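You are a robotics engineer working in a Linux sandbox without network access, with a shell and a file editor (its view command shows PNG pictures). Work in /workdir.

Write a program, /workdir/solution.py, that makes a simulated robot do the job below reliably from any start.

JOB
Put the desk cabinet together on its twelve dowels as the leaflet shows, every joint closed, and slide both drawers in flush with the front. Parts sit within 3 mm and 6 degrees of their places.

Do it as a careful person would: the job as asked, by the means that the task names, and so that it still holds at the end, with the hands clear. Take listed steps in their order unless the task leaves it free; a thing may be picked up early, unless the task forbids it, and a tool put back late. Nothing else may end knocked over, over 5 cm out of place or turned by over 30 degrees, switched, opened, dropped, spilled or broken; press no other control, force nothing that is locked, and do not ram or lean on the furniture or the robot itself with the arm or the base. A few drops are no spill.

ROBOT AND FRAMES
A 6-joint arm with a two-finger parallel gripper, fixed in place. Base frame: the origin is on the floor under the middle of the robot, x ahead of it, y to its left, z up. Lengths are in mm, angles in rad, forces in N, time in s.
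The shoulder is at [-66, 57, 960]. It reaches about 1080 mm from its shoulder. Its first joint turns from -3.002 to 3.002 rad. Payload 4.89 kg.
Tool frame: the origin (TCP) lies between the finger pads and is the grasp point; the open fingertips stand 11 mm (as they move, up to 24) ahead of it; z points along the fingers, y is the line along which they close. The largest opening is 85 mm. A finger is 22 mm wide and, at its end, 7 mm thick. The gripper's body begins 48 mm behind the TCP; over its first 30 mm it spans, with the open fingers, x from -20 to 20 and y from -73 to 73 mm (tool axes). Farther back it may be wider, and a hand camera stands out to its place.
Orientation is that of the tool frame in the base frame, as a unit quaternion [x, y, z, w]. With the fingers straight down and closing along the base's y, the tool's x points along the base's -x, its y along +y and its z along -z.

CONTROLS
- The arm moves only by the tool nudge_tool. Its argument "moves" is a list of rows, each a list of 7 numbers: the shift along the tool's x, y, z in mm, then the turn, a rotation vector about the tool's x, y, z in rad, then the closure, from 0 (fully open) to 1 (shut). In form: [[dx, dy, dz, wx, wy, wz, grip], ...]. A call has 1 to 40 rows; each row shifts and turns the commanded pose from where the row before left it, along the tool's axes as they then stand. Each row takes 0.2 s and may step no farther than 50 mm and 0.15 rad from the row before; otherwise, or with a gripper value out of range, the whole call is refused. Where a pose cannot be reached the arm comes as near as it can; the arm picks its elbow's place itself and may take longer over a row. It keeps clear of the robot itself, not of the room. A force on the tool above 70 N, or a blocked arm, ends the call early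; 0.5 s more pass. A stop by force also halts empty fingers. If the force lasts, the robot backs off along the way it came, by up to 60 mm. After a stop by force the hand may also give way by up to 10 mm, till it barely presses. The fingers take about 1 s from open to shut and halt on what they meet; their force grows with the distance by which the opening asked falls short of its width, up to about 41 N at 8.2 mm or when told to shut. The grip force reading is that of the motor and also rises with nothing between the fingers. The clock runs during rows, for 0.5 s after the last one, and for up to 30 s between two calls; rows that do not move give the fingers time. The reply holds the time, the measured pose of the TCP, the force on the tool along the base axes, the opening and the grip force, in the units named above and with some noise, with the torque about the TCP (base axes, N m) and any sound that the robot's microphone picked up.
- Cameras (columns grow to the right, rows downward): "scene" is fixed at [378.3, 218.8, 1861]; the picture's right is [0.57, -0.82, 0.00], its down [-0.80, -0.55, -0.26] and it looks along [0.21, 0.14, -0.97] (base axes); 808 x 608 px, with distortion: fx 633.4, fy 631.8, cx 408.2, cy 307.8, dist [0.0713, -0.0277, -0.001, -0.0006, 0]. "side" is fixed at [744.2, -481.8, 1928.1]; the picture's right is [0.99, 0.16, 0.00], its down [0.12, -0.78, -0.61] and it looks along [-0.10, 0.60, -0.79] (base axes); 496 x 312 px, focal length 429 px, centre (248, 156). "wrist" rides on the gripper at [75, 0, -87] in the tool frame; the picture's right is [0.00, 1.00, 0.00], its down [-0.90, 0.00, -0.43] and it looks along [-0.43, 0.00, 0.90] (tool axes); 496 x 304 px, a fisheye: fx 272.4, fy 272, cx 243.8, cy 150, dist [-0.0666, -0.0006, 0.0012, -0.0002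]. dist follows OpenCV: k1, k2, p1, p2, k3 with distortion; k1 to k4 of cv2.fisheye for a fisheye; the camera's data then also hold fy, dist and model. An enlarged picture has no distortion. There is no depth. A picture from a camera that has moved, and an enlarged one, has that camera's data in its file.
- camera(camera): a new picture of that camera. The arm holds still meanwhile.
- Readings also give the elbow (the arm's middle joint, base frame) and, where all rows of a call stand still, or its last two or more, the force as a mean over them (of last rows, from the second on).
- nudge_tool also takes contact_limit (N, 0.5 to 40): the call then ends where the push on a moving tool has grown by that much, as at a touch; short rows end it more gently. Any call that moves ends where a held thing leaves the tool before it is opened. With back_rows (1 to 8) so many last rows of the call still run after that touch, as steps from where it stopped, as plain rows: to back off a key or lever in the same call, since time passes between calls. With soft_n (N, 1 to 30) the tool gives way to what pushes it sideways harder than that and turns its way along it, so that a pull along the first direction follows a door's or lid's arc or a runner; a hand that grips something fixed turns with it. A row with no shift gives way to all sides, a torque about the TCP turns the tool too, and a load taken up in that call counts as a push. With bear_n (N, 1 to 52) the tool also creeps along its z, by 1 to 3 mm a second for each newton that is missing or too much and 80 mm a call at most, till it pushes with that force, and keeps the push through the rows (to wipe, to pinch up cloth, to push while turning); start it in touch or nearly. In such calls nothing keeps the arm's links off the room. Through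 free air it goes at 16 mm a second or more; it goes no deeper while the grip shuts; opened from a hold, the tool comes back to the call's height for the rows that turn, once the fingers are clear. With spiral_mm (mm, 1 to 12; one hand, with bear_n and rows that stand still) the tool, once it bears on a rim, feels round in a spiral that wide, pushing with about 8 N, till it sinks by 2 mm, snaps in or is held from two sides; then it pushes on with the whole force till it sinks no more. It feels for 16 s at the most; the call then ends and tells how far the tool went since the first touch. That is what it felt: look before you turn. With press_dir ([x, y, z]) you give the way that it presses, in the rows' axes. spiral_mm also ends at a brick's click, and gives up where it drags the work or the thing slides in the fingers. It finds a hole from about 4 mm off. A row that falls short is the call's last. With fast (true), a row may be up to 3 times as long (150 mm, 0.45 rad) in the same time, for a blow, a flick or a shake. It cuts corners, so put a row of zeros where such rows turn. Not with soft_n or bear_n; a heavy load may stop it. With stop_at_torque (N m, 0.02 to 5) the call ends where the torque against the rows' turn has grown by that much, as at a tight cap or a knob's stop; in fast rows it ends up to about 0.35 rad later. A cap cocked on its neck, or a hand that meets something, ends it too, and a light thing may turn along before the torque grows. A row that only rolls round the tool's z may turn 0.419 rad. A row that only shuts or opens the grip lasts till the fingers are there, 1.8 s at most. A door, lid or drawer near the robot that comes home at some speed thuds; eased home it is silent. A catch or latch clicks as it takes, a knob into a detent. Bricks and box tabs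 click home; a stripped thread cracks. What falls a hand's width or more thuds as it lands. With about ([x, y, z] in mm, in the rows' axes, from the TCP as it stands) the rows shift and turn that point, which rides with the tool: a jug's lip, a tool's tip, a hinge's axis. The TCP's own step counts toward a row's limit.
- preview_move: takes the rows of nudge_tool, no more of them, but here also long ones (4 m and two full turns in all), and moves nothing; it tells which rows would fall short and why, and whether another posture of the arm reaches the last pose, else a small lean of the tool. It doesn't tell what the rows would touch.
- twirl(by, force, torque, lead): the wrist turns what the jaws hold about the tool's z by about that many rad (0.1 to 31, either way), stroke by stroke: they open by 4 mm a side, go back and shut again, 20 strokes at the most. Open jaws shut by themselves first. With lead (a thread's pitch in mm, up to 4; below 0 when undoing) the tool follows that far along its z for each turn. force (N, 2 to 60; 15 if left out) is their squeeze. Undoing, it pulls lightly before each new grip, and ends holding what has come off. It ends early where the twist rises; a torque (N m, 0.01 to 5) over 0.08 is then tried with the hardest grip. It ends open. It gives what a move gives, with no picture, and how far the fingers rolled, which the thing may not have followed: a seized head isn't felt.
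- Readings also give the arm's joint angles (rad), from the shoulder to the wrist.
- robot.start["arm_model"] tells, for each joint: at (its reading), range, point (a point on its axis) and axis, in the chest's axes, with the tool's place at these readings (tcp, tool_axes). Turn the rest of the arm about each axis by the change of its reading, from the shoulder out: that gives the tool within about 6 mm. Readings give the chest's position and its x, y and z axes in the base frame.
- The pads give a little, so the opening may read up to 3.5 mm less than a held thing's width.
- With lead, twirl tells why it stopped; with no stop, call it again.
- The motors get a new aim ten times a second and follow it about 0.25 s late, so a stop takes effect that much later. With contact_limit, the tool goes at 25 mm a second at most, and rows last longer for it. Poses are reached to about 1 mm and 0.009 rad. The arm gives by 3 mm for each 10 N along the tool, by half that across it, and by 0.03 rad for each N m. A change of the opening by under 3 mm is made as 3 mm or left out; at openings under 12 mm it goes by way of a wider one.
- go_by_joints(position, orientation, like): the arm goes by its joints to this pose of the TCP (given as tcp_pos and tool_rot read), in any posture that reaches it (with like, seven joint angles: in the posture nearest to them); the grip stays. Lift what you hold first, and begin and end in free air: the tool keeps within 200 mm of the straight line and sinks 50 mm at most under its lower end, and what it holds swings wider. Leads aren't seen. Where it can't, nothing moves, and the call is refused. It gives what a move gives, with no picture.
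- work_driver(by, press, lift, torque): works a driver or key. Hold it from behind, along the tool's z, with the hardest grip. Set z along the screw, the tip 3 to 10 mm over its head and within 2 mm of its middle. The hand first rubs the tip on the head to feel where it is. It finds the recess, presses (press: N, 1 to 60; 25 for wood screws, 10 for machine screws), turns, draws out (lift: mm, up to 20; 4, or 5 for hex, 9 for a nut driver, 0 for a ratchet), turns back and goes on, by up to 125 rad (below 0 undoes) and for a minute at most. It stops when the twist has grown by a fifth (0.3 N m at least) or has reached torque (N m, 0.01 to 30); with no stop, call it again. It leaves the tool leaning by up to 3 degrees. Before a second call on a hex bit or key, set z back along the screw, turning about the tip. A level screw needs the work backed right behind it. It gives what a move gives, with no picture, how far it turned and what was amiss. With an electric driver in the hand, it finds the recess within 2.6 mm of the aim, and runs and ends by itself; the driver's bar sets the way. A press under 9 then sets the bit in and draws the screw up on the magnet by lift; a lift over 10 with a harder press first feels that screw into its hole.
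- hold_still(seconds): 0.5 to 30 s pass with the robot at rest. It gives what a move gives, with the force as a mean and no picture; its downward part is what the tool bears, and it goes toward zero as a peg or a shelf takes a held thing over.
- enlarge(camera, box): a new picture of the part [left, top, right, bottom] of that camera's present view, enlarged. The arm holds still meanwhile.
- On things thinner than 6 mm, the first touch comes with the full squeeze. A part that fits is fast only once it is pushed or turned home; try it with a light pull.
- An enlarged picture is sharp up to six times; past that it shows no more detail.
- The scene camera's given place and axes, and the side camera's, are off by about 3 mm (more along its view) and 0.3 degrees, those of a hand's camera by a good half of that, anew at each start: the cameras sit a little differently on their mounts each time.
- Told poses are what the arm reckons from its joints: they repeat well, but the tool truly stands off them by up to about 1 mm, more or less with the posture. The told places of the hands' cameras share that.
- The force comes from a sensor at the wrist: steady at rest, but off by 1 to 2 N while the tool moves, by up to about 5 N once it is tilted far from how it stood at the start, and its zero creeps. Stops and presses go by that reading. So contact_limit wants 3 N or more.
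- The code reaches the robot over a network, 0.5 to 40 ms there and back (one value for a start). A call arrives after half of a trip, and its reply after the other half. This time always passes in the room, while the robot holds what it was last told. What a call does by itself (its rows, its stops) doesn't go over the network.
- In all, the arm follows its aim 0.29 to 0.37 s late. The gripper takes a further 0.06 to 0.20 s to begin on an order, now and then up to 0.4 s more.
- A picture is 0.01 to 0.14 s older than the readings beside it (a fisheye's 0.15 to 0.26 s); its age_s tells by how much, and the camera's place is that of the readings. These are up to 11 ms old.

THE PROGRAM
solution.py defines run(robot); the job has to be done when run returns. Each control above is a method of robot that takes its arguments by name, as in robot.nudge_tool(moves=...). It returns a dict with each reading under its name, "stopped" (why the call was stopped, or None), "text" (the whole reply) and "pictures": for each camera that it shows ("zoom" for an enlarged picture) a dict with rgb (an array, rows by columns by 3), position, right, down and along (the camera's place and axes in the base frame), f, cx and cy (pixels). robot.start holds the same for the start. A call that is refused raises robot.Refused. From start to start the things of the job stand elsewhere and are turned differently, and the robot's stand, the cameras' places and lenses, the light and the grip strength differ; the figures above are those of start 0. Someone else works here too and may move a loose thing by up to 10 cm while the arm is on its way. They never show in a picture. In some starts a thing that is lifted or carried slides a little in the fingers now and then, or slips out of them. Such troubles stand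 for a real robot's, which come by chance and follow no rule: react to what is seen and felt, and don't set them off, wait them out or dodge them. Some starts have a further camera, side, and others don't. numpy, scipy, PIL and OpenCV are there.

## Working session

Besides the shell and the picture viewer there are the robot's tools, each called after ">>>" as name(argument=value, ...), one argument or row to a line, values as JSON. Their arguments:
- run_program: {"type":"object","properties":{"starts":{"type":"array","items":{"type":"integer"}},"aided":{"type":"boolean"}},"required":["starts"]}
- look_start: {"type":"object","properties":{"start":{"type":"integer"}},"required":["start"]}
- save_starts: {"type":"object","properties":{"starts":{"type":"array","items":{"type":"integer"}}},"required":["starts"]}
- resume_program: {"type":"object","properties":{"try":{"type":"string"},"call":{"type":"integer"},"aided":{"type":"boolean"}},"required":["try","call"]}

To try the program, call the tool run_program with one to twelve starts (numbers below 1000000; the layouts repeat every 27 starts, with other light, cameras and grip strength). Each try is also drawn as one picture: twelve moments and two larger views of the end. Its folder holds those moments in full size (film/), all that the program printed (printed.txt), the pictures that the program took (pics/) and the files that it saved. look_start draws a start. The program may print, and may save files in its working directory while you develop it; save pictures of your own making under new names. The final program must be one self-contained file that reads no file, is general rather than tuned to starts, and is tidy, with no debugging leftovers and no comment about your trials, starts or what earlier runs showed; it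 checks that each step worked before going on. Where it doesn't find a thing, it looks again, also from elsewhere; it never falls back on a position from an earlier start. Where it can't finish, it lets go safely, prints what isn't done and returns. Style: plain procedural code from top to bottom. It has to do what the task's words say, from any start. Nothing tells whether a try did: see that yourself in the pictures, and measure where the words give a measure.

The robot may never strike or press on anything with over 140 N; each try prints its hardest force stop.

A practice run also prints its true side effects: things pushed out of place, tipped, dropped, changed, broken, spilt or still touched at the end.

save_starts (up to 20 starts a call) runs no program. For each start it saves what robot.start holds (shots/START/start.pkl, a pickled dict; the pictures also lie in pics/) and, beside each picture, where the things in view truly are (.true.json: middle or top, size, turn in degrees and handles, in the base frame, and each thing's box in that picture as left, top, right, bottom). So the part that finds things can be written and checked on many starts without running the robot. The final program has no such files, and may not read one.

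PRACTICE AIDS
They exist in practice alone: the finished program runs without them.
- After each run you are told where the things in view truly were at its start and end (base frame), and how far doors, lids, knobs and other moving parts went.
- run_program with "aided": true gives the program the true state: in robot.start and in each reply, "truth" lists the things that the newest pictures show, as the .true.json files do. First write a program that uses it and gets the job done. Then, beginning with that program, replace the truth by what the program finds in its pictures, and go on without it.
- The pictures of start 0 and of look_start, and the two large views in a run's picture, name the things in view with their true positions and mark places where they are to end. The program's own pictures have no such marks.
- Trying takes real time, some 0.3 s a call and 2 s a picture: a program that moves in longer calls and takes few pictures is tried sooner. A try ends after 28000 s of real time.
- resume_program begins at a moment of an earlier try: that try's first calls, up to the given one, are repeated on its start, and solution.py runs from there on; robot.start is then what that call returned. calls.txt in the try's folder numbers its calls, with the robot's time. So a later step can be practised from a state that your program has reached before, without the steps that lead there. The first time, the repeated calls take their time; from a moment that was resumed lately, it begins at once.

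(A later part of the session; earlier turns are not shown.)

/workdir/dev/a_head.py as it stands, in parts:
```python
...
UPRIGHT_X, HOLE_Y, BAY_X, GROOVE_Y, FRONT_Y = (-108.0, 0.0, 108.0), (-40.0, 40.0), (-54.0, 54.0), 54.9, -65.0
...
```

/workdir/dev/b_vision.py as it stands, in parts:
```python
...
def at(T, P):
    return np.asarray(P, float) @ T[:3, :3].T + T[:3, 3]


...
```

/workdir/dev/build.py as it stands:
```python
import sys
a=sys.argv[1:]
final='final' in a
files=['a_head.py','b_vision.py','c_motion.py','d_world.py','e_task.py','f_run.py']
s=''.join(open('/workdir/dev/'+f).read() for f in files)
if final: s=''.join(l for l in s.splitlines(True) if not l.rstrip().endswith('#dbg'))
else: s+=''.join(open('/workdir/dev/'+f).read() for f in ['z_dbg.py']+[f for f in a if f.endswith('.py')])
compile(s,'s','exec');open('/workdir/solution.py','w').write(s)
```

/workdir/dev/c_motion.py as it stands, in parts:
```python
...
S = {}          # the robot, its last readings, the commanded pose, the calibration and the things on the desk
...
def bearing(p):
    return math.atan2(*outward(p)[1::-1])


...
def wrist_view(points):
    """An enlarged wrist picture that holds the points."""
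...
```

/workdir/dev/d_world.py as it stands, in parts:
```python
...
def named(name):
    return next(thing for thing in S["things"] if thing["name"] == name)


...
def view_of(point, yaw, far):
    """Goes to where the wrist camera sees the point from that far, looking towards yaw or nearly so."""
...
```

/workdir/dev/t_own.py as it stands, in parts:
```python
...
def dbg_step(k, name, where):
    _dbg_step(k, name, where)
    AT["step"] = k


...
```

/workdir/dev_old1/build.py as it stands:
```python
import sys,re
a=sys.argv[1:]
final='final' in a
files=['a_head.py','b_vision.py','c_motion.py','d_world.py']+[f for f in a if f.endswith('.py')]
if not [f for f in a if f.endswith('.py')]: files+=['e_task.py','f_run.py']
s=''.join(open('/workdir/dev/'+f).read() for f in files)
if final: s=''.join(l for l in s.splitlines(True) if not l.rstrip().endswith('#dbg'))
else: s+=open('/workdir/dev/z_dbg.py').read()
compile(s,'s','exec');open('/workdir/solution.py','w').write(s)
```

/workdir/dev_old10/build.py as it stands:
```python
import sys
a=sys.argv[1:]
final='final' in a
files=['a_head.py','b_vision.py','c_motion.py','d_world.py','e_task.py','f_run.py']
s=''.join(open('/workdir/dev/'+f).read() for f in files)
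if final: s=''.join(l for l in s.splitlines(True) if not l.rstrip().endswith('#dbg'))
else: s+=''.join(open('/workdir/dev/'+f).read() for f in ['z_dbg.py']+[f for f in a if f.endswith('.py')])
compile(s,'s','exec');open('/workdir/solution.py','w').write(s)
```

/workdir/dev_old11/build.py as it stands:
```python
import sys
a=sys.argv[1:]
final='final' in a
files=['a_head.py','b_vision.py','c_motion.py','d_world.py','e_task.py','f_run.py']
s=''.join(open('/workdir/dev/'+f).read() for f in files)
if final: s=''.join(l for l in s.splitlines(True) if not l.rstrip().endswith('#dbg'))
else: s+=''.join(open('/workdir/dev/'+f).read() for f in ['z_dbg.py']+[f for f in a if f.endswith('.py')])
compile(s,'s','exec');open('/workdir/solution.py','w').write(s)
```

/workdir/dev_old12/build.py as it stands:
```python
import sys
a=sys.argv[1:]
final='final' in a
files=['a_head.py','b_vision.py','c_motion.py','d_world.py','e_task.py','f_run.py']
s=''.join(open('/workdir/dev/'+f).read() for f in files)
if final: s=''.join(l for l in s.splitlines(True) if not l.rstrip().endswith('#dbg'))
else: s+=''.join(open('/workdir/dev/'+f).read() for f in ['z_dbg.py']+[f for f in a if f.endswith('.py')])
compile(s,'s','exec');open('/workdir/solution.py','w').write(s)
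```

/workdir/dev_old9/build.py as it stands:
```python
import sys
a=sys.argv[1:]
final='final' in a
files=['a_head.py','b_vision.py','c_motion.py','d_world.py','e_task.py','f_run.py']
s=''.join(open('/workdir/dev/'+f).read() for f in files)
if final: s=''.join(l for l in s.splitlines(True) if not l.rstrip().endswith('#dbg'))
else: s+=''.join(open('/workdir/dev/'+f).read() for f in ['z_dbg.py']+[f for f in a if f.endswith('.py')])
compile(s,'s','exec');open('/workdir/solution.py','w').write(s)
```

View /workdir/pics/a.png

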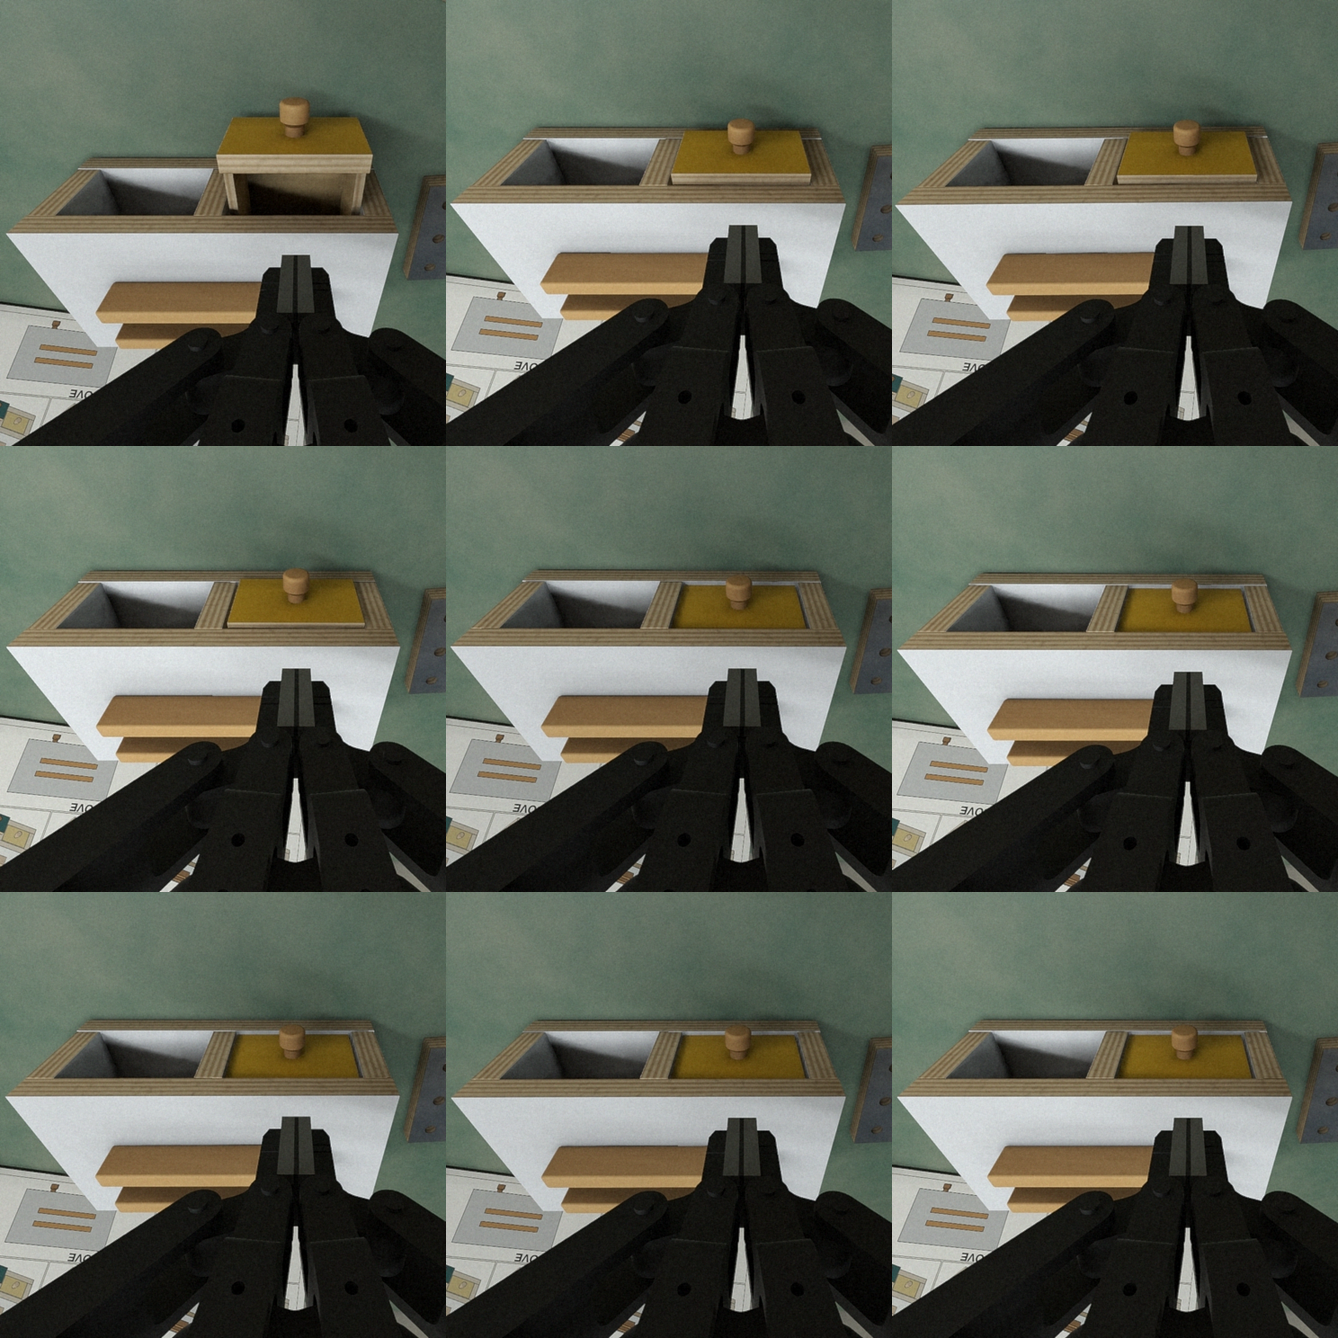

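```bash
cd /workdir; cat > dev/t_tops.py <<'E'


# practice harness: close views of the upper dowels before the top goes on
PATIENCE = 260
_fit_top = fit_top


def dowel_views():
    base = named("base")
    for x in UPRIGHT_X:
        for turn in (0.9, -0.9):
            spot = at(base["T"], (x, 0, 90))
            view_of(spot, bearing(spot) + turn, 200)
            wrist_view(at(base["T"], [(x + a, b, 90) for a in (-15, 15) for b in (-72, 72)]))


def fit_top():
    if not S["troubles"]:
        dowel_views()
        dbg_step(20, "top", ())
    _fit_top()
E
python3 dev/build.py t_tops.py
```

```text
(no output)
```

>>> run_program(
  starts=[2003,2021,1998],
  aided=true,
)

```text
start 2003: the program ran to its end; ended at 1112 s after 598 calls; force stops 0; side effects: none; picture: runs/059_start2003/film.png
truly, at the start (base frame, mm): cabinet base middle [744.0, 427.0, 750.0], turned 135.0 degrees; beech dowel middle [413.0, 525.0, 762.0], turned -47.0 degrees; beech dowel middle [440.0, 495.0, 762.0], turned -47.0 degrees; beech dowel middle [467.0, 466.0, 762.0], turned -47.0 degrees; beech dowel middle [494.0, 436.0, 762.0], turned -47.0 degrees; beech dowel middle [442.0, 552.0, 762.0], turned -47.0 degrees; beech dowel middle [469.0, 522.0, 762.0], turned -47.0 degrees; beech dowel middle [497.0, 493.0, 762.0], turned -47.0 degrees; beech dowel middle [524.0, 463.0, 762.0], turned -47.0 degrees; beech dowel middle [472.0, 579.0, 762.0], turned -47.0 degrees; beech dowel middle [499.0, 549.0, 762.0], turned -47.0 degrees; beech dowel middle [526.0, 520.0, 762.0], turned -47.0 degrees; beech dowel middle [553.0, 491.0, 762.0], turned -47.0 degrees; cabinet upright middle [931.0, -66.0, 770.0], turned -126.0 degrees; cabinet upright middle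 [834.0, 236.0, 770.0], turned 126.0 degrees; cabinet upright middle [831.0, 133.0, 770.0], turned -40.0 degrees
truly, at the end (base frame, mm): cabinet base middle [655.0, 324.0, 750.0], turned 136.0 degrees; cabinet upright middle [577.0, 399.0, 791.0], turned -44.0 degrees; cabinet upright middle [733.0, 249.0, 791.0], turned 136.0 degrees; cabinet upright middle [655.0, 324.0, 791.0], turned -45.0 degrees; thin back panel middle [655.0, 245.0, 786.0], turned -44.0 degrees; yellow drawer middle [708.0, 300.0, 790.0], turned 136.0 degrees; thin back panel middle [576.0, 321.0, 786.0], turned -44.0 degrees; teal drawer middle [630.0, 375.0, 790.0], turned 136.0 degrees; cabinet top middle [655.0, 324.0, 843.0], turned 136.0 degrees
[944] drawer: the teal drawer slipped in the fingers
[1112] The cabinet is together and both drawers are in.
[1112] TRUE beech dowel 12 ['24', '77']
[1112] TRUE cabinet base (0 0 10 y-0 t0)
[1112] TRUE cabinet upright (108 0 51 y-0 t0) (0 0 51 y-1 t0) (-108 -0 51 y-0 t0)

start 2021: the program ran to its end; ended at 1014 s after 578 calls; force stops 0; side effects: none; picture: runs/059_start2021/film.png
truly, at the start (base frame, mm): cabinet base middle [616.0, 368.0, 750.0], turned -28.0 degrees; beech dowel middle [327.0, 482.0, 762.0], turned -24.0 degrees; beech dowel middle [363.0, 466.0, 762.0], turned -24.0 degrees; beech dowel middle [400.0, 450.0, 762.0], turned -24.0 degrees; beech dowel middle [436.0, 433.0, 762.0], turned -24.0 degrees; beech dowel middle [343.0, 519.0, 762.0], turned -24.0 degrees; beech dowel middle [380.0, 502.0, 762.0], turned -24.0 degrees; beech dowel middle [416.0, 486.0, 762.0], turned -24.0 degrees; beech dowel middle [452.0, 470.0, 762.0], turned -24.0 degrees; beech dowel middle [359.0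, 555.0, 762.0], turned -24.0 degrees; beech dowel middle [396.0, 539.0, 762.0], turned -24.0 degrees; beech dowel middle [432.0, 523.0, 762.0], turned -24.0 degrees; beech dowel middle [469.0, 506.0, 762.0], turned -24.0 degrees; cabinet upright middle [769.0, 200.0, 770.0], turned -126.0 degrees; cabinet upright middle [840.0, -20.0, 770.0], turned 43.0 degrees; cabinet upright middle [682.0, 130.0, 770.0], turned -175.0 degrees
truly, at the end (base frame, mm): cabinet base middle [614.0, 368.0, 750.0], turned -28.0 degrees; cabinet upright middle [518.0, 419.0, 791.0], turned -28.0 degrees; cabinet upright middle [709.0, 316.0, 791.0], turned 151.0 degrees; cabinet upright middle [614.0, 368.0, 791.0], turned 151.0 degrees; thin back panel middle [593.0, 443.0, 786.0], turned -28.0 degrees; yellow drawer middle [557.0, 378.0, 790.0], turned -29.0 degrees; thin back panel middle [689.0, 393.0, 786.0], turned -28.0 degrees; teal drawer middle [653.0, 326.0, 790.0], turned -28.0 degrees; cabinet top middle [614.0, 367.0, 843.0], turned -28.0 degrees
[1013] The cabinet is together and both drawers are in.
[1013] TRUE beech dowel 12 ['24', '77']
[1013] TRUE cabinet base (0 0 10 y-0 t0)
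[1013] TRUE cabinet upright (-109 -0 51 y-0 t0) (0 0 51 y-1 t0) (108 -1 51 y-1 t0)

start 1998: the program ran to its end; ended at 1023 s after 571 calls; force stops 0; side effects: none; picture: runs/059_start1998/film.png
truly, at the start (base frame, mm): cabinet base middle [684.0, 550.0, 750.0], turned 41.0 degrees; beech dowel middle [372.0, 603.0, 762.0], turned -57.0 degrees; beech dowel middle [394.0, 570.0, 762.0], turned -57.0 degrees; beech dowel middle [416.0, 536.0, 762.0], turned -57.0 degrees; beech dowel middle [438.0, 503.0, 762.0], turned -57.0 degrees; beech dowel middle [405.0, 625.0, 762.0], turned -57.0 degrees; beech dowel middle [427.0, 592.0, 762.0], turned -57.0 degrees; beech dowel middle [449.0, 558.0, 762.0], turned -57.0 degrees; beech dowel middle [471.0, 525.0, 762.0], turned -57.0 degrees; beech dowel middle [439.0, 647.0, 762.0], turned -57.0 degrees; beech dowel middle [461.0, 614.0, 762.0], turned -57.0 degrees; beech dowel middle [483.0, 580.0, 762.0], turned -57.0 degrees; beech dowel middle [505.0, 547.0, 762.0], turned -57.0 degrees; cabinet upright middle [775.0, 267.0, 770.0], turned -30.0 degrees; cabinet upright middle [579.0, 408.0, 770.0], turned 61.0 degrees; cabinet upright middle [1025.0, 124.0, 770.0], turned 132.0 degrees
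truly, at the end (base frame, mm): cabinet base middle [641.0, 504.0, 750.0], turned 56.0 degrees; cabinet upright middle [580.0, 414.0, 791.0], turned -124.0 degrees; cabinet upright middle [641.0, 503.0, 791.0], turned 55.0 degrees; cabinet upright middle [703.0, 593.0, 791.0], turned 55.0 degrees; thin back panel middle [567.0, 490.0, 786.0], turned 56.0 degrees; yellow drawer middle [626.0, 448.0, 790.0], turned 55.0 degrees; thin back panel middle [625.0, 581.0, 786.0], turned 56.0 degrees; teal drawer middle [687.0, 538.0, 790.0], turned 56.0 degrees; cabinet top middle [642.0, 503.0, 843.0], turned -125.0 degrees
[1023] The cabinet is together and both drawers are in.
[1023] TRUE beech dowel 12 ['24', '77']
[1023] TRUE cabinet base (0 0 10 y0 t0)
[1023] TRUE cabinet upright (-109 -0 51 y0 t0) (-1 -1 51 y-1 t0) (108 -1 51 y-1 t0)
```

```bash
cd /workdir; for s in 2003 2021 1998; do sed -n '/=== step 20/,$p' runs/059_start$s/log.txt | grep "=== \|lowered\|pressed\|proud\|seat .*drawer\|look base\|in hand top\|press " | cut -c1-120; done | head -150; cat runs/058_start2021/pics/529_zoom.json; sed -n 1,275p dev/b_vision.py
```

```text
[693] === step 20 top () real 727 cpu 23
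[721] === step 20 top () real 749 cpu 23
[747]   in hand top [-0.3 -0.2 -0.1] [-1.9  1.9  0.8] 0.78
[747]   in hand top [-0.3 -0.2 -0.1] [-1.8  2.4  0.9] 0.78
[747]   in hand top [-0.3 -0.2 -0.1] [-1.9  2.5  0.8] 0.78
[747]   look base [-2.4 -2.   2.7] 3 0.71
[747]   look base [-2.3 -2.1  2.7] 3 0.71
[747]   look base [-2.3 -2.1  2.7] 3 0.71
[752]   lowered 11.9 [0.6 0.3]
[754]        press 11.9 [ 0.7 -0.4  5.7]
[756]        press 11.7 [-0.4 -1.3  9.9]
[766]   lowered 0.1 [ 0.6 -0.7]
[776]   pressed -0.13
[784]   pressed -0.43
[785] === step 21 drawer (-54.0,) real 870 cpu 24
[800]   look base [ 2.   2.  -0.6] -4 0.77
[800]   look base [ 2.1  2.  -0.6] -4 0.77
[800]   look base [ 2.   2.  -0.6] -4 0.77
[886]   look base [ 0.4 -0.2 -0.2] 1 0.88
[886]   look base [ 0.4 -0.2 -0.2] 1 0.88
[886]   seat yellow drawer [-0.2  0.7  0. ] [ 0.   0.  -1.9] 0.86
[886]   proud 40.0
[895]   look base [-0.1 -0.1  0.1] -2 0.89
[895]   look base [-0.1 -0.1  0.1] -2 0.89
[895]   seat yellow drawer [-0.6 -2.8  0. ] [0. 0. 6.] 0.79
[895]   proud 6.44
[902]   look base [-0.1  0.4 -0. ] 1 0.9
[902]   look base [-0.1  0.4 -0. ] 1 0.9
[902]   seat yellow drawer [ 0.3 -1.6  0. ] [ 0.   0.  -9.7] 0.85
[902]   proud 1.3
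[911]   look base [ 0.2 -0.2  0.2] -1 0.91
[911]   look base [ 0.2 -0.2  0.2] -1 0.91
[911]   seat yellow drawer [ 0.  -1.7  0. ] [ 0.   0.  -0.5] 0.86
[911]   proud 0.92
[911] === step 22 drawer (54.0,) real 1031 cpu 30
[913]   look base [0.2 0.5 0.3] -4 0.8
[913]   look base [0.2 0.5 0.3] -4 0.8
[913]   look base [0.2 0.5 0.3] -4 0.8
[1016]   look base [-0.3  0.3  0. ] 0 0.88
[1016]   look base [-0.3  0.3  0. ] 0 0.88
[1071]   look base [ 1.2 -0.3  0.2] -7 0.85
[1071]   look base [ 1.3 -0.1  0.4] -9 0.86
[1071]   seat teal drawer [-0.2  0.2  0. ] [ 0.   0.  -5.5] 0.79
[1071]   proud 40.14
[1080]   look base [-0.1  0.   0.1] 1 0.87
[1080]   look base [-0.1  0.   0.1] 1 0.87
[1080]   seat teal drawer [-0.2 -1.8  0. ] [0.  0.  1.8] 0.78
[1080]   proud 5.93
[1087]   look base [ 0.   0.  -0.1] 0 0.88
[1087]   look base [ 0.   0.  -0.1] 0 0.88
[1087]   seat teal drawer [ 0.1 -1.3  0. ] [0.  0.  3.2] 0.89
[1087]   proud 1.19
[1095]   look base [-0.1  0.1 -0.3] 1 0.87
[1095]   look base [-0.1  0.1 -0.3] 1 0.87
[1095]   seat teal drawer [-0.2 -1.5  0. ] [0.  0.  3.7] 0.85
[1095]   proud 0.91
[1095] === step 23 put the rack back () real 1255 cpu 76
[1095] === step 24 check the drawers () real 1255 cpu 76
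[1098]   look base [-0.3  0.2 -0.2] 2 0.86
[1098]   look base [-0.3  0.2 -0.2] 2 0.86
[1098]   seat yellow drawer [-0.9  0.2  0. ] [0. 0. 1.] 0.82
[1098]   proud 0.76
[1100]   look base [ 0.5 -0.1  0.1] -2 0.87
[1100]   look base [ 0.5 -0.1  0.1] -2 0.87
[1100]   seat teal drawer [ 0.1 -0.   0. ] [ 0.   0.  -1.3] 0.84
[1100]   proud 0.95
[1100] === step 25 clear the hand () real 1259 cpu 77
[744] === step 20 top () real 775 cpu 20
[774] === step 20 top () real 799 cpu 20
[791]   in hand top [ 0.1 -0.1  0.4] [-1.6  0.8  0.4] 0.85
[791]   in hand top [ 0.1 -0.1  0.5] [-1.6  1.6  0.4] 0.85
[791]   in hand top [ 0.1 -0.1  0.5] [-1.6  1.6  0.4] 0.85
[791]   look base [-0.5  0.4  0.1] -1 0.81
[791]   look base [-0.5  0.4  0.1] -1 0.81
[797]   lowered -0.3 [-0.2 -0.1]
[806]   pressed 0.5
[814]   pressed 0.4
[814] === step 21 drawer (-54.0,) real 858 cpu 21
[825]   look base [ 0.5  0.1 -0.4] 2 0.88
[825]   look base [ 0.5  0.1 -0.4] 2 0.88
[867]   look base [ 0.2 -0.6 -0. ] 3 0.89
[867]   look base [ 0.2 -0.6 -0. ] 3 0.89
[867]   seat yellow drawer [0.2 0.2 0. ] [0.  0.  7.6] 0.89
[867]   proud 40.16
[876]   look base [-0.2 -0.  -0.1] -1 0.82
[876]   look base [-0.2 -0.  -0.1] -1 0.82
[876]   seat yellow drawer [ 0.9 -4.3  0. ] [0.  0.  9.2] 0.84
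[876]   proud 8.33
[885]   look base [-0.2 -0.1  0. ] 4 0.82
[885]   look base [-0.2 -0.1  0. ] 4 0.82
[885]   seat yellow drawer [-0.7 -1.   0. ] [  0.    0.  -11.7] 0.84
[885]   proud 5.26
[894]   look base [-0.1  0.1 -0.3] -2 0.85
[894]   look base [-0.1  0.1 -0.3] -2 0.85
[894]   seat yellow drawer [ 0.5 -2.3  0. ] [  0.    0.  -15.3] 0.82
[894]   proud 2.06
[902]   look base [ 0.2  0.4 -0.2] -6 0.86
[902]   look base [ 0.2  0.4 -0.2] -6 0.86
[902]   seat yellow drawer [-0.4  3.6  0. ] [0.  0.  5.1] 0.92
[902]   proud -4.1
[904]   look base [ 0.2  0.1 -0.1] 0 0.84
[904]   look base [ 0.2  0.1 -0.1] 0 0.84
[904]   seat yellow drawer [-0.3  0.8 -0.1] [ 1.4 -0.1  2.8] 0.93
[916]   look base [-0.   0.1 -0.1] -2 0.86
[916]   look base [-0.   0.1 -0.1] -2 0.86
[916]   seat yellow drawer [-0.8 -1.9  0. ] [ 0.   0.  12.2] 0.83
[916]   proud 0.51
[916] === step 22 drawer (54.0,) real 1005 cpu 24
[918]   look base [ 0.1 -0.6  0.6] -3 0.83
[918]   look base [ 0.1 -0.6  0.6] -3 0.83
[961]   look base [-1.1 -0.1  0.1] -8 0.86
[961]   look base [-1.1 -0.1  0.1] -8 0.86
[961]   seat teal drawer [-0.1  0.   0. ] [0.  0.  1.9] 0.85
[961]   proud 40.48
[971]   look base [-0.1  0.  -0.2] 1 0.82
[971]   look base [-0.1  0.  -0.2] 1 0.82
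[971]   seat teal drawer [ 0.3 -1.7  0. ] [0.  0.  0.6] 0.8
[971]   proud 6.33
[979]   look base [0.3 0.2 0.1] 2 0.85
[979]   look base [0.3 0.2 0.1] 2 0.85
[979]   seat teal drawer [-0.2 -2.6  0. ] [ 0.   0.  -2.1] 0.83
[979]   proud 2.87
[988]   look base [ 0.3  0.1 -0.2] 4 0.85
[988]   look base [ 0.3  0.1 -0.2] 4 0.85
[988]   seat teal drawer [0.1 3.6 0. ] [0.  0.  2.5] 0.87
[988]   proud -3.92
[990]   look base [-0.1  0.   0.1] 0 0.83
[990]   look base [-0.1  0.   0.1] 0 0.83
[990]   seat teal drawer [-0.2  0.2 -0. ] [-1.9  1.4  3.3] 0.89
[1001]   look base [-0.2 -0.2 -0.1] 1 0.85
[1001]   look base [-0.2 -0.2 -0.1] 1 0.85
[1001]   seat teal drawer [-0.2 -0.6  0. ] [0.  0.  2.2] 0.79
[1001]   proud 0.46
[1001] === step 23 put the rack back () real 1148 cpu 26
[1001] === step 24 check the drawers () real 1148 cpu 26
[1004]   look base [-0.3  0.2  0.1] 1 0.81
[1004]   look base [-0.3  0.2  0.1] 1 0.81
[1004]   seat yellow drawer [-1.3  0.   0. ] [ 0.   0.  -3.8] 0.79
[1004]   proud 0.48
[1006]   look base [0.4 0.1 0. ] -1 0.78
[1006]   look base [0.4 0.1 0. ] -1 0.78
[1006]   look base [0.4 0.1 0. ] -1 0.78
[1006]   seat teal drawer [-0.1 -0.2  0. ] [ 0.  0. -2.] 0.79
[1006]   proud 0.71
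[1006] === step 25 clear the hand () real 1152 cpu 27
[705] === step 20 top () real 670 cpu 23
[735] === step 20 top () real 693 cpu 23
[750]   in hand top [-0.1  0.3  0.6] [ 0.3  1.7 -0.2] 0.79
[750]   in hand top [-0.1  0.3  0.8] [ 0.6  3.4 -0.1] 0.78
[750]   in hand top [-0.1  0.3  0.8] [ 0.3  3.4 -0.2] 0.78
{"position": [480.6, 229.5, 979.6], "right": [-0.883, 0.4693, 0.0027], "down": [0.3629, 0.679, 0.6382], "along": [0.2977, 0.5645, -0.7699], "f": 341.7, "cx": 331.3, "cy": 217.3, "age_s": 0.258}# ---------------------------------------------------------------- poses

def pose(p=(0, 0, 0), yaw=0.0, R=None):
    T = np.eye(4)
    T[:3, :3] = Rotation.from_rotvec([0, 0, yaw]).as_matrix() if R is None else R
    T[:3, 3] = p
    return T


def step(v):
    """The pose of a shift v[:3] and a rotation vector v[3:]."""
    return pose(v[:3], R=Rotation.from_rotvec(np.array(v[3:], float)).as_matrix())


def shift(x=0.0, y=0.0, z=0.0):
    return pose((x, y, z))


def inv(T):
    return np.linalg.inv(T)


def at(T, P):
    return np.asarray(P, float) @ T[:3, :3].T + T[:3, 3]


def about(point, turn):
    return pose(point) @ step([0, 0, 0, *turn]) @ inv(pose(point))


def dot(a, b):
    return (a * b).sum(-1)


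def yaw_of(T):
    return math.atan2(T[1, 0], T[0, 0])


def turn_of(T):
    return Rotation.from_matrix(T[:3, :3]).as_rotvec()


def tilt_of(T):
    return math.acos(min(1.0, max(-1.0, T[2, 2])))


def wrap(a, period=2 * math.pi):
    return (a + period / 2) % period - period / 2


def unit(v):
    v = np.asarray(v, float)
    return v / np.maximum(np.linalg.norm(v, axis=-1, keepdims=True), 1e-9)


# ---------------------------------------------------------------- fitting a shape's edges to pictures

def project(view, P):
    Q = at(inv(view["T"]), P)
    q = Q[..., :2] / np.maximum(Q[..., 2:], 1e-3)
    if "bend" in view:
        r2 = np.minimum((q ** 2).sum(-1, keepdims=True), 1.2)
        q = q * (1 + view["bend"][0] * r2 + view["bend"][1] * r2 ** 2)
    return q * view["f"] + view["c"]


def as_view(picture, mount=np.eye(4), hand=()):
    R = Rotation.from_matrix(np.stack([picture["right"], picture["down"], picture["along"]], 1)).as_matrix()
    view = dict(T=pose(picture["position"], R=R) @ mount, f=np.array([picture["f"], picture.get("fy", picture["f"])]),
                c=np.array([picture["cx"], picture["cy"]]), img=np.log(picture["rgb"].astype(np.float32) + 20), hand=list(hand))
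    if picture.get("model") == "radial":
        view["bend"] = picture["dist"][:2]
    return view


def segment(a, b, pitch):
    a, b = np.array(a, float), np.array(b, float)
    n = max(1, int(round(np.linalg.norm(b - a) / pitch - 0.3)))
    return a + np.outer((np.arange(n) + 0.5) / n, b - a), np.tile(unit(b - a), (n, 1))


def box_edges(box):
    edges = []
    for axis in range(3):
        for i in (0, 1):
            for j in (0, 1):
                a = np.zeros(3)
                a[(axis + 1) % 3], a[(axis + 2) % 3] = box[i][(axis + 1) % 3], box[j][(axis + 2) % 3]
                b = a.copy()
                a[axis], b[axis] = box[0][axis], box[1][axis]
                edges.append((a, b))
    return edges


def joined(members):
    """One shape made of several, given as (shape, its pose in the whole)."""
    return dict(members=list(members), period=2 * math.pi)


def outline(shape, eye):
    """Points on a shape's edges and the edges' directions, for an eye given in the shape's frame."""
    if "members" in shape:
        found = [(outline(member, at(inv(T), eye)), T) for member, T in shape["members"]]
        return np.concatenate([at(T, P) for (P, _), T in found]), np.concatenate([D @ T[:3, :3].T for (_, D), T in found])
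    pitch = shape.get("pitch", 4.0)
    lines = list(shape.get("lines", []))
    rings = list(shape.get("rings", []))
    for box in shape.get("boxes", []):
        lines += box_edges(box)
    found = []
    for a, b, radius in shape.get("rods", []):
        a, b = np.array(a, float), np.array(b, float)
        axis = unit(b - a)
        out = eye - a - axis * ((eye - a) @ axis)
        far = np.linalg.norm(out)
        if far > 2 * radius:
            k = radius / far
            for side in (-1, 1):
                rim = radius * (k * out / far + side * math.sqrt(1 - k * k) * np.cross(axis, out / far))
                found.append(segment(a + rim, b + rim, 1.5))
    for centre, axis, radius, *faces in rings:
        axis, sight = np.array(axis, float), unit(eye - np.array(centre))
        u = np.roll(np.abs(axis), 1)
        angle = np.arange(20)[:, None] * math.pi / 10
        spoke = np.cos(angle) * u + np.sin(angle) * np.cross(axis, u)
        shown = [(math.cos(a) * spoke + math.sin(a) * axis) @ sight > 0 for a in np.radians(faces)]
        keep = shown[0] != shown[1] if faces else np.full(20, sight @ axis > 0)
        found.append(((centre + radius * spoke)[keep], np.cross(axis, spoke)[keep]))
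    found += [segment(a, b, pitch) for a, b in lines]
    return np.concatenate([f[0] for f in found]), np.concatenate([f[1] for f in found])


def solids(shape, T, grow=0.0):
    """A shape's body as a list of (pose, low corner, high corner)."""
    if "members" in shape:
        return [body for member, place in shape["members"] for body in solids(member, T @ place, grow)]
    return [(T, np.array(lo) - grow, np.array(hi) + grow) for lo, hi in shape.get("boxes", []) + shape.get("bulk", [])]


def hidden(eye, P, bodies):
    behind = np.zeros(len(P), bool)
    for T, lo, hi in bodies:
        back = inv(T)
        e = at(back, eye)
        d = at(back, P) - e
        d[np.abs(d) < 1e-9] = 1e-9
        t0, t1 = (lo - e) / d, (hi - e) / d
        enter, leave = np.minimum(t0, t1).max(1), np.maximum(t0, t1).min(1)
        behind |= (enter < leave) & (enter < 1) & (leave > 0)
    return behind


def edge_profiles(view, shape, T, others, reach):
    """For each visible edge point: how much the picture looks like an edge, along the edge's normal."""
    eye = view["T"][:3, 3]
    P, D = outline(shape, at(inv(T), eye))
    W = at(T, P)
    uv = project(view, W)
    size = np.array(view["img"].shape[1::-1])
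    along = project(view, at(T, P + D)) - uv
    scale = view["f"][0] / np.linalg.norm(W - eye, axis=1)
    facing = (np.linalg.norm(along, axis=1) > 0.3 * scale) & ~hidden(eye, W, solids(shape, T, -0.08))
    keep = facing & (uv > 4).all(1) & (uv < size - 5).all(1) & (at(inv(view["T"]), W)[:, 2] > 20)
    keep[keep] = ~hidden(eye, W[keep], list(others) + view["hand"])
    if keep.sum() < 3:
        return None
    P, uv, along = P[keep], uv[keep], unit(along[keep])
    normal = along[:, ::-1] * [1, -1]
    n = int(min(90, (reach + 2) * np.median(scale[keep]))) + 6
    s = np.arange(-n, n + 1)
    colour = 0
    for k in (-2, -1, 1, 2, 0):
        q = (uv[:, None] + s[None, :, None] * normal[:, None] + k * along[:, None]).astype(np.float32)
        colour = colour + cv2.remap(view["img"], q[..., 0], q[..., 1], cv2.INTER_LINEAR, borderMode=cv2.BORDER_REPLICATE) / 5
    slope = ndimage.gaussian_filter1d(colour, 1.0, axis=1, order=1, mode="nearest")
    tint = slope - slope.mean(2, keepdims=True)
    g = np.sqrt(slope.mean(2) ** 2 + 4 * (tint ** 2).sum(2))
    left, right = np.roll(g, 1, 1), np.roll(g, -1, 1)
    peak = (g >= left) & (g > right)
    peak[:, [0, -1]] = False
    where = s + np.clip(0.5 * (left - right) / np.minimum(left - 2 * g + right, -1e-9), -0.5, 0.5)
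    rival = ndimage.maximum_filter1d(g, 2 * int(4 * np.median(scale[keep])) + 1, axis=1)    # wood grain is faint next to a true edge
    strength = np.where(peak, g ** 2 / (g ** 2 + EDGE_CONTRAST ** 2), 0) * (0.5 + 0.5 * g / np.maximum(rival, 1e-6))
    if "fresh" in view:
        strength *= cv2.remap(view["fresh"], q[..., 0], q[..., 1], cv2.INTER_LINEAR)
    return dict(view=view, P=P, uv=uv, normal=normal, where=where, strength=strength, n=n, scale=np.median(scale[keep]),
                shown=keep.sum() / facing.sum())


def offsets(prof, T):
    return ((project(prof["view"], at(T, prof["P"])) - prof["uv"]) * prof["normal"]).sum(1)


def jacobian(prof, T):
    d = offsets(prof, T)
    return d, np.stack([(offsets(prof, T @ step(np.eye(6)[k] * h)) - d) / h for k, h in enumerate([0.1] * 3 + [1e-3] * 3)], 1)


def nearest_edge(prof, d, width):
    vote = prof["strength"] * np.exp(-0.5 * ((prof["where"] - d[:, None]) / width) ** 2)
    best = vote.argmax(1)
    rows = np.arange(len(d))
    return prof["where"][rows, best], vote[rows, best]


def search(views, shape, T, span, others):
    """The best pose on a grid round T; span gives the half range along and about each of the shape's axes."""
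    span = np.array(span, float)
    arm = np.abs(outline(shape, at(inv(T), views[0]["T"][:3, 3]))[0]).max()
    extent = span * np.repeat([1.0, arm], 3)
    profs = [p for p in (edge_profiles(v, shape, T, others, np.linalg.norm(extent)) for v in views) if p]
    if not profs:
        return T
    cell = max(extent.max() / 12, 1.5 / min(p["scale"] for p in profs))
    while np.prod(2 * np.ceil(extent / cell) + 1) > 12000:
        cell *= 1.1
    axes = [np.linspace(-s, s, 2 * int(np.ceil(e / cell)) + 1) for s, e in zip(span, extent)]
    grid = np.stack(np.meshgrid(*axes, indexing="ij"), -1).reshape(-1, 6).astype(np.float32)
    total = 0
    for p in profs:
        width = max(1.0, 0.6 * cell * p["scale"])
        soft = p["strength"].copy()
        for k in range(1, int(2 * width) + 1):
            near = p["strength"] * math.exp(-0.5 * (k / width) ** 2)
            soft[:, k:] = np.maximum(soft[:, k:], near[:, :-k])
            soft[:, :-k] = np.maximum(soft[:, :-k], near[:, k:])
        J = jacobian(p, T)[1].astype(np.float32)
        for i in range(len(J)):
            total = total + soft[i][np.clip((grid @ J[i] + p["n"] + 0.5).astype(int), 0, 2 * p["n"])]
    total = total * (1 - 0.01 * ((grid / np.maximum(span, 1e-6)) ** 2).sum(1))
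    return T @ step(grid[np.argmax(total)].astype(float))


def fit(views, shape, T, slack, span=None, others=()):
    """Fits a shape's pose to the pictures' edges. slack: how far it may go along and about each of its axes.

    Gives the pose, the share of its visible edges that the pictures show, and the matched edge points."""
    if span is not None:
        span = np.array(span, float)
        T = search(views, shape, T, span, others)
        if span[:3].max() > 6:
            T = search(views, shape, T, span / 4, others)
    slack = np.array(slack, float)
    gone = np.zeros(6)
    for widths in ((3.0, 2.5, 2.0), (1.5, 1.2, 1.0, 1.0)):
        profs = [p for p in (edge_profiles(v, shape, T, others, 2.0) for v in views) if p]
        if not profs:
            return T, 0.0, []
        for width in widths:
            H, b = np.eye(6), -gone
            for p in profs:
                d, J = jacobian(p, T)
                where, vote = nearest_edge(p, d, width)
                J = J * slack
                H = H + J.T @ (J * vote[:, None])
                b = b + J.T @ (vote * (where - d))
            move = np.linalg.solve(H, b)
            gone = gone + move
            T = T @ step(move * slack)
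    matches = []
    for p in profs:
        where, vote = nearest_edge(p, offsets(p, T), 1.2)
        matches.append(dict(p, uv=p["uv"] + where[:, None] * p["normal"], vote=vote))
    return T, float(np.concatenate([m["vote"] for m in matches]).mean()), matches


def fit_along(axes, views, shape, T, slack, span=None, others=()):
    """As fit, with slack and span told in the frame axes."""
    seat = inv(axes) @ T
    axes, score, matches = fit(views, joined([(shape, seat)]), axes, slack, span, others)
    return axes @ seat, score, matches


def evidence(result):
    """How strongly a fit speaks for the thing being there: the edges that were seen, less those that were missed."""
```

```bash
cd /workdir; sed -n '/^\[867\]/,/^\[917\]/p' runs/059_start2021/log.txt | grep -v "look base\|seat \(top\|upr\)\|base alone" | cut -c1-260 | head -40; for f in runs/0[3-5]*/log.txt; do [ $f \> runs/038 ] || continue; echo -n "$(echo $f | cut -d/ -f2): "; grep "proud\|=== step.*drawer" $f | sed 's/.*proud//; s/.*=== .*/ |/' | tr -d '\n' | cut -c1-190; echo; done | grep -v ": $"; sed -n 56,68p dev/a_head.py; sed -n 20,30p dev/a_head.py
```

```text
[867]   seat yellow drawer [0.2 0.2 0. ] [0.  0.  7.6] 0.89
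[867]   proud 40.16
[876]   seat yellow drawer [ 0.9 -4.3  0. ] [0.  0.  9.2] 0.84
[876]   proud 8.33
[885]   seat yellow drawer [-0.7 -1.   0. ] [  0.    0.  -11.7] 0.84
[885]   proud 5.26
[894]   seat yellow drawer [ 0.5 -2.3  0. ] [  0.    0.  -15.3] 0.82
[894]   proud 2.06
[902]   seat yellow drawer [-0.4  3.6  0. ] [0.  0.  5.1] 0.92
[902]   proud -4.1
[902] pick yellow drawer lean 10 room 9.5 [  0.  -84.2  43.6]  
[904]   seat yellow drawer [-0.3  0.8 -0.1] [ 1.4 -0.1  2.8] 0.93
[909]   gripped 17.5 [-0.6 -0.3  0.4]
[916]   seat yellow drawer [-0.8 -1.9  0. ] [ 0.   0.  12.2] 0.83
[916]   proud 0.51
[916] === step 22 drawer (54.0,) real 1005 cpu 24
[918] pick teal drawer lean 10 room 4.5 [ -4.2 -51.5  70.6]  
[923]   look teal drawer [-1.2 -0.  -0.3] 0 0.94
[928]   gripped 12.0 [-0.7 -1.4  0.4]
[934]   in hand teal drawer [0.2 0.  0.2] [1.4 3.8 1.5] 0.9
[940]   corner [-2.4 -0.4  0.2] [ 1.4 -1.2 -2.2]
[942]   drawer depth 12.9 [-0.1 -1.4 -1.6]
[950]   drawer depth 74.6 [-0.1 -1.1 -1.9]
[952]   rests at [-0.4 -0.2  0.1]
[961]   seat teal drawer [-0.1  0.   0. ] [0.  0.  1.9] 0.85
[961]   proud 40.48
[971]   seat teal drawer [ 0.3 -1.7  0. ] [0.  0.  0.6] 0.8
[971]   proud 6.33
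[979]   seat teal drawer [-0.2 -2.6  0. ] [ 0.   0.  -2.1] 0.83
[979]   proud 2.87
[988]   seat teal drawer [0.1 3.6 0. ] [0.  0.  2.5] 0.87
[988]   proud -3.92
[988] pick teal drawer lean 10 room 9.0 [  0.  -84.2  43.6]  
[990]   seat teal drawer [-0.2  0.2 -0. ] [-1.9  1.4  3.3] 0.89
[995]   gripped 17.5 [-0.9 -0.9 -0.1]
[1001]   seat teal drawer [-0.2 -0.6  0. ] [0.  0.  2.2] 0.79
[1001]   proud 0.46
[1001] === step 23 put the rack back () real 1148 cpu 26
[1001] === step 24 check the drawers () real 1148 cpu 26
[1004]   seat yellow drawer [-1.3  0.   0. ] [ 0.   0.  -3.8] 0.79
038_start54:  | | 36.93 5.56 1.81 1.3 0.54 | 37.47 5.12 1.45 0.86 | 0.48 0.92

038_start56:  | | 37.35 8.81 4.43 1.15 1.21 0.41 | 37.56 5.53 1.2 0.8 | 0.39 0.99

038_start57:  | | 37.56 6.0 1.73 1.61 0.55 | 37.15 5.54 1.85 0.65 | 0.66 0.69

038_start59:  | | 35.58 8.39 4.83 0.8 | 36.92 6.52 -3.77 -0.14 | 1.03 -0.13

038_start60:  | | 36.85 5.8 -3.94 1.26 0.83 | 37.56 5.16 1.46 0.83 | 0.62 0.91

038_start63:  |

038_start64:  | | 37.0 5.95 2.1 0.72 | 36.93 5.99 1.08 0.85 | 0.29 1.03

038_start65:  | | 36.71 8.66 4.56 1.16 0.6 | 37.66 5.94 2.45 0.93 | 0.71 1.03

038_start67:  | | 37.33 5.0 1.68 0.94 | 36.75 5.14 1.56 -0.38 | 0.61 -0.07

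038_start85:  | | 36.6 6.13 1.49 1.19 0.98 | 36.97 5.58 1.37 0.96 | 0.73 1.15

039_start63:  | | 36.93 5.15 4.27 0.22 | 36.57 5.76 2.06 1.17 1.22 0.51 | 0.23 0.48

039_start65:  | | 36.87 8.49 4.7 2.07 0.49 | 36.73 5.78 2.53 1.75 1.38 -0.12 | 0.36 0.05

040_start117:  | | 36.33 6.42 1.38 0.7 | 37.01 5.51 1.23 1.07 | 0.64 1.33

040_start55:  | | 36.49 6.75 1.05 1.01 | 37.25 5.88 1.35 0.98 | 1.02 1.02

040_start58:  | | 37.12 5.75 2.39 1.53 1.28 0.51 | 36.52 6.39 1.92 1.3 0.59 | -0.54 0.67

040_start62:  | | 37.05 6.75 1.3 1.3 0.58 | 36.48 6.99 1.64 1.07 | 0.45 1.27

040_start86:  | | 36.1 6.43 1.56 0.66 | 37.31 5.52 0.73 | 0.62 0.99

040_start88:  | | 36.52 8.04 5.19 1.83 1.12 | 37.03 6.4 1.91 0.57 | 1.14 0.73

040_start90:  | | 37.37 6.54 0.75 | 36.74 5.55 1.61 0.71 | 0.64 0.76

040_start92:  | | 36.95 8.22 4.59 1.74 -4.02 0.56 | 37.26 5.65 1.43 0.56 | 0.07 0.62

040_start93:  | | 38.06 7.07 7.96 4.34 2.67 -4.07 1.29 | 37.19 6.09 1.57 1.49 0.73 | 0.95 1.0

040_start94:  | | 36.08 6.39 1.05 1.23 0.36 | 36.93 4.65 -3.73 0.5 | 0.41 -0.55

043_start15:  | | 36.32 6.52 1.46 0.83 | 37.26 5.9 1.94 1.4 0.75 | 0.81 0.78

043_start20:  | | 36.52 6.83 1.32 0.92 | 36.98 5.84 1.09 0.88 | 0.91 0.81

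047_start15:  | 39.32 -3.77 -0.07 | 39.59 6.32 2.14 1.43 1.21 0.1 | -0.23 0.08

049_start24:  | | 40.29 5.68 2.08 1.49 0.55 | 40.4 5.45 1.26 1.38 1.02 | -0.06 0.42

049_start25:  | | 40.12 6.27 1.69 1.53 0.52 | 40.5 5.86 1.52 1.29 0.46 | 0.59 0.49

049_start531:  | | 40.35 6.01 1.14 1.26 0.46 | 39.56 5.93 1.07 1.06 | 0.23 1.23

057_start26:  | | 40.18 6.1 1.35 1.11 0.76 | 41.08 5.31 1.69 1.11 0.71 | 0.73 0.81

057_start53:  | | 40.18 6.02 1.45 -0.18 | 39.54 7.09 5.99 1.77 0.04 | 1.37 0.26

059_start1998:  | | 40.85 8.67 5.06 2.08 2.04 1.82 1.09 | 40.2 6.47 3.28 2.43 2.1 0.54 | 1.13 0.58

059_start2003:  | | 40.0 6.44 1.3 0.92 | 40.14 5.93 1.19 0.91 | 0.76 0.95

059_start2021:  | | 40.16 8.33 5.26 2.06 -4.1 0.51 | 40.48 6.33 2.87 -3.92 0.46 | 0.48 0.71

           period=math.pi, holds=[((x, 0, z), Y, 43.6, (x / 18) ** 2 / 2 + (z - 22) / 30) for x in (0, -10, 10, -22, 22) for z in (22, 26, 30)],
           nudges=[(0, 0, a) for a in (-0.3, 0.3, -0.6, 0.6)], rests=[STANDING], tips=[(0, -0.9, 0), (0, 0.9, 0)],
           strokes=[18, 35, 50, 70, 110, 150])
DRAWER = dict(boxes=[((-44, DRAWER_FRONT, 0), (44, -45.6, 57.7))],
              bulk=[((-44.2, -45.6, 0), (-38.2, DRAWER_BACK, 49.4)), ((38.2, -45.6, 0), (44.2, DRAWER_BACK, 49.4)),
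                    ((-44.2, 51.8, 0), (44.2, DRAWER_BACK, 49.4)), ((-44.2, -45.6, 0), (44.2, DRAWER_BACK, 5)),
                    ((-6, -79, 23), (6, -57, 35))],
              lines=frame(-44.2, 44.2, -45.6, DRAWER_BACK, 49.4) + frame(-38.2, 38.2, -45.6, 51.8, 49.4)
              + frame(-44.2, 44.2, -45.6, DRAWER_BACK, 0) + [((x, DRAWER_BACK, 0), (x, DRAWER_BACK, 49.4)) for x in (-44.2, 44.2)],
              rods=[((0, -67, 28.9), (0, -77, 28.9), 8.95)],
              rings=[((0, -77.3, 28.9), (0, -1, 0), 8.95, 0, 45), ((0, -66.5, 28.9), (0, 1, 0), 8.95, 0, 45)], pitch=3.0, period=2 * math.pi,
              holds=[((0, -51.5, z), Y, 12, (z - 44) / 20) for z in (44, 47)] + [((0, 54.8, 30), Y, 6, 0.8)]
              + [((x, y, z), X, 6, abs(y + 9) / 40 + (z - 23) / 20) for x in (-41.2, 41.2) for y in (-24, -9, 2, 12, 24) for z in (29, 39)],
# told by the pads' lowest corner. nudges are turns that the closing fingers can give a thing, flips those that leave it the same.
# rests are the ways in which a part can come to rest (shift, turn), from the proper one to the least handy.
# tips are turns that spill what has fallen into it, strokes the lengths by which it may be shoved.

X, Y, UP = (1, 0, 0), (0, 1, 0), (0, 0, 1)
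BASE_TOP, UPRIGHT_HEIGHT, PANEL_HEIGHT, DOWEL_LENGTH, TOP_THICKNESS = 21.0, 60.0, 67.5, 32.0, 18.0
UPRIGHT_X, HOLE_Y, BAY_X, GROOVE_Y, FRONT_Y = (-108.0, 0.0, 108.0), (-40.0, 40.0), (-54.0, 54.0), 54.9, -65.0
BASE_HOLE_DEPTH, UPRIGHT_HOLE_DEPTH, GROOVE_DEPTH, RACK_DEPTH = 13.0, 20.0, 8.6, 15.6
DRAWER_FRONT, DRAWER_BACK, KNOB_END = -57.5, 57.8, -79.5
QUARTER, STANDING = math.pi / 2, (0, 0, 0, 0, 0, 0)
```

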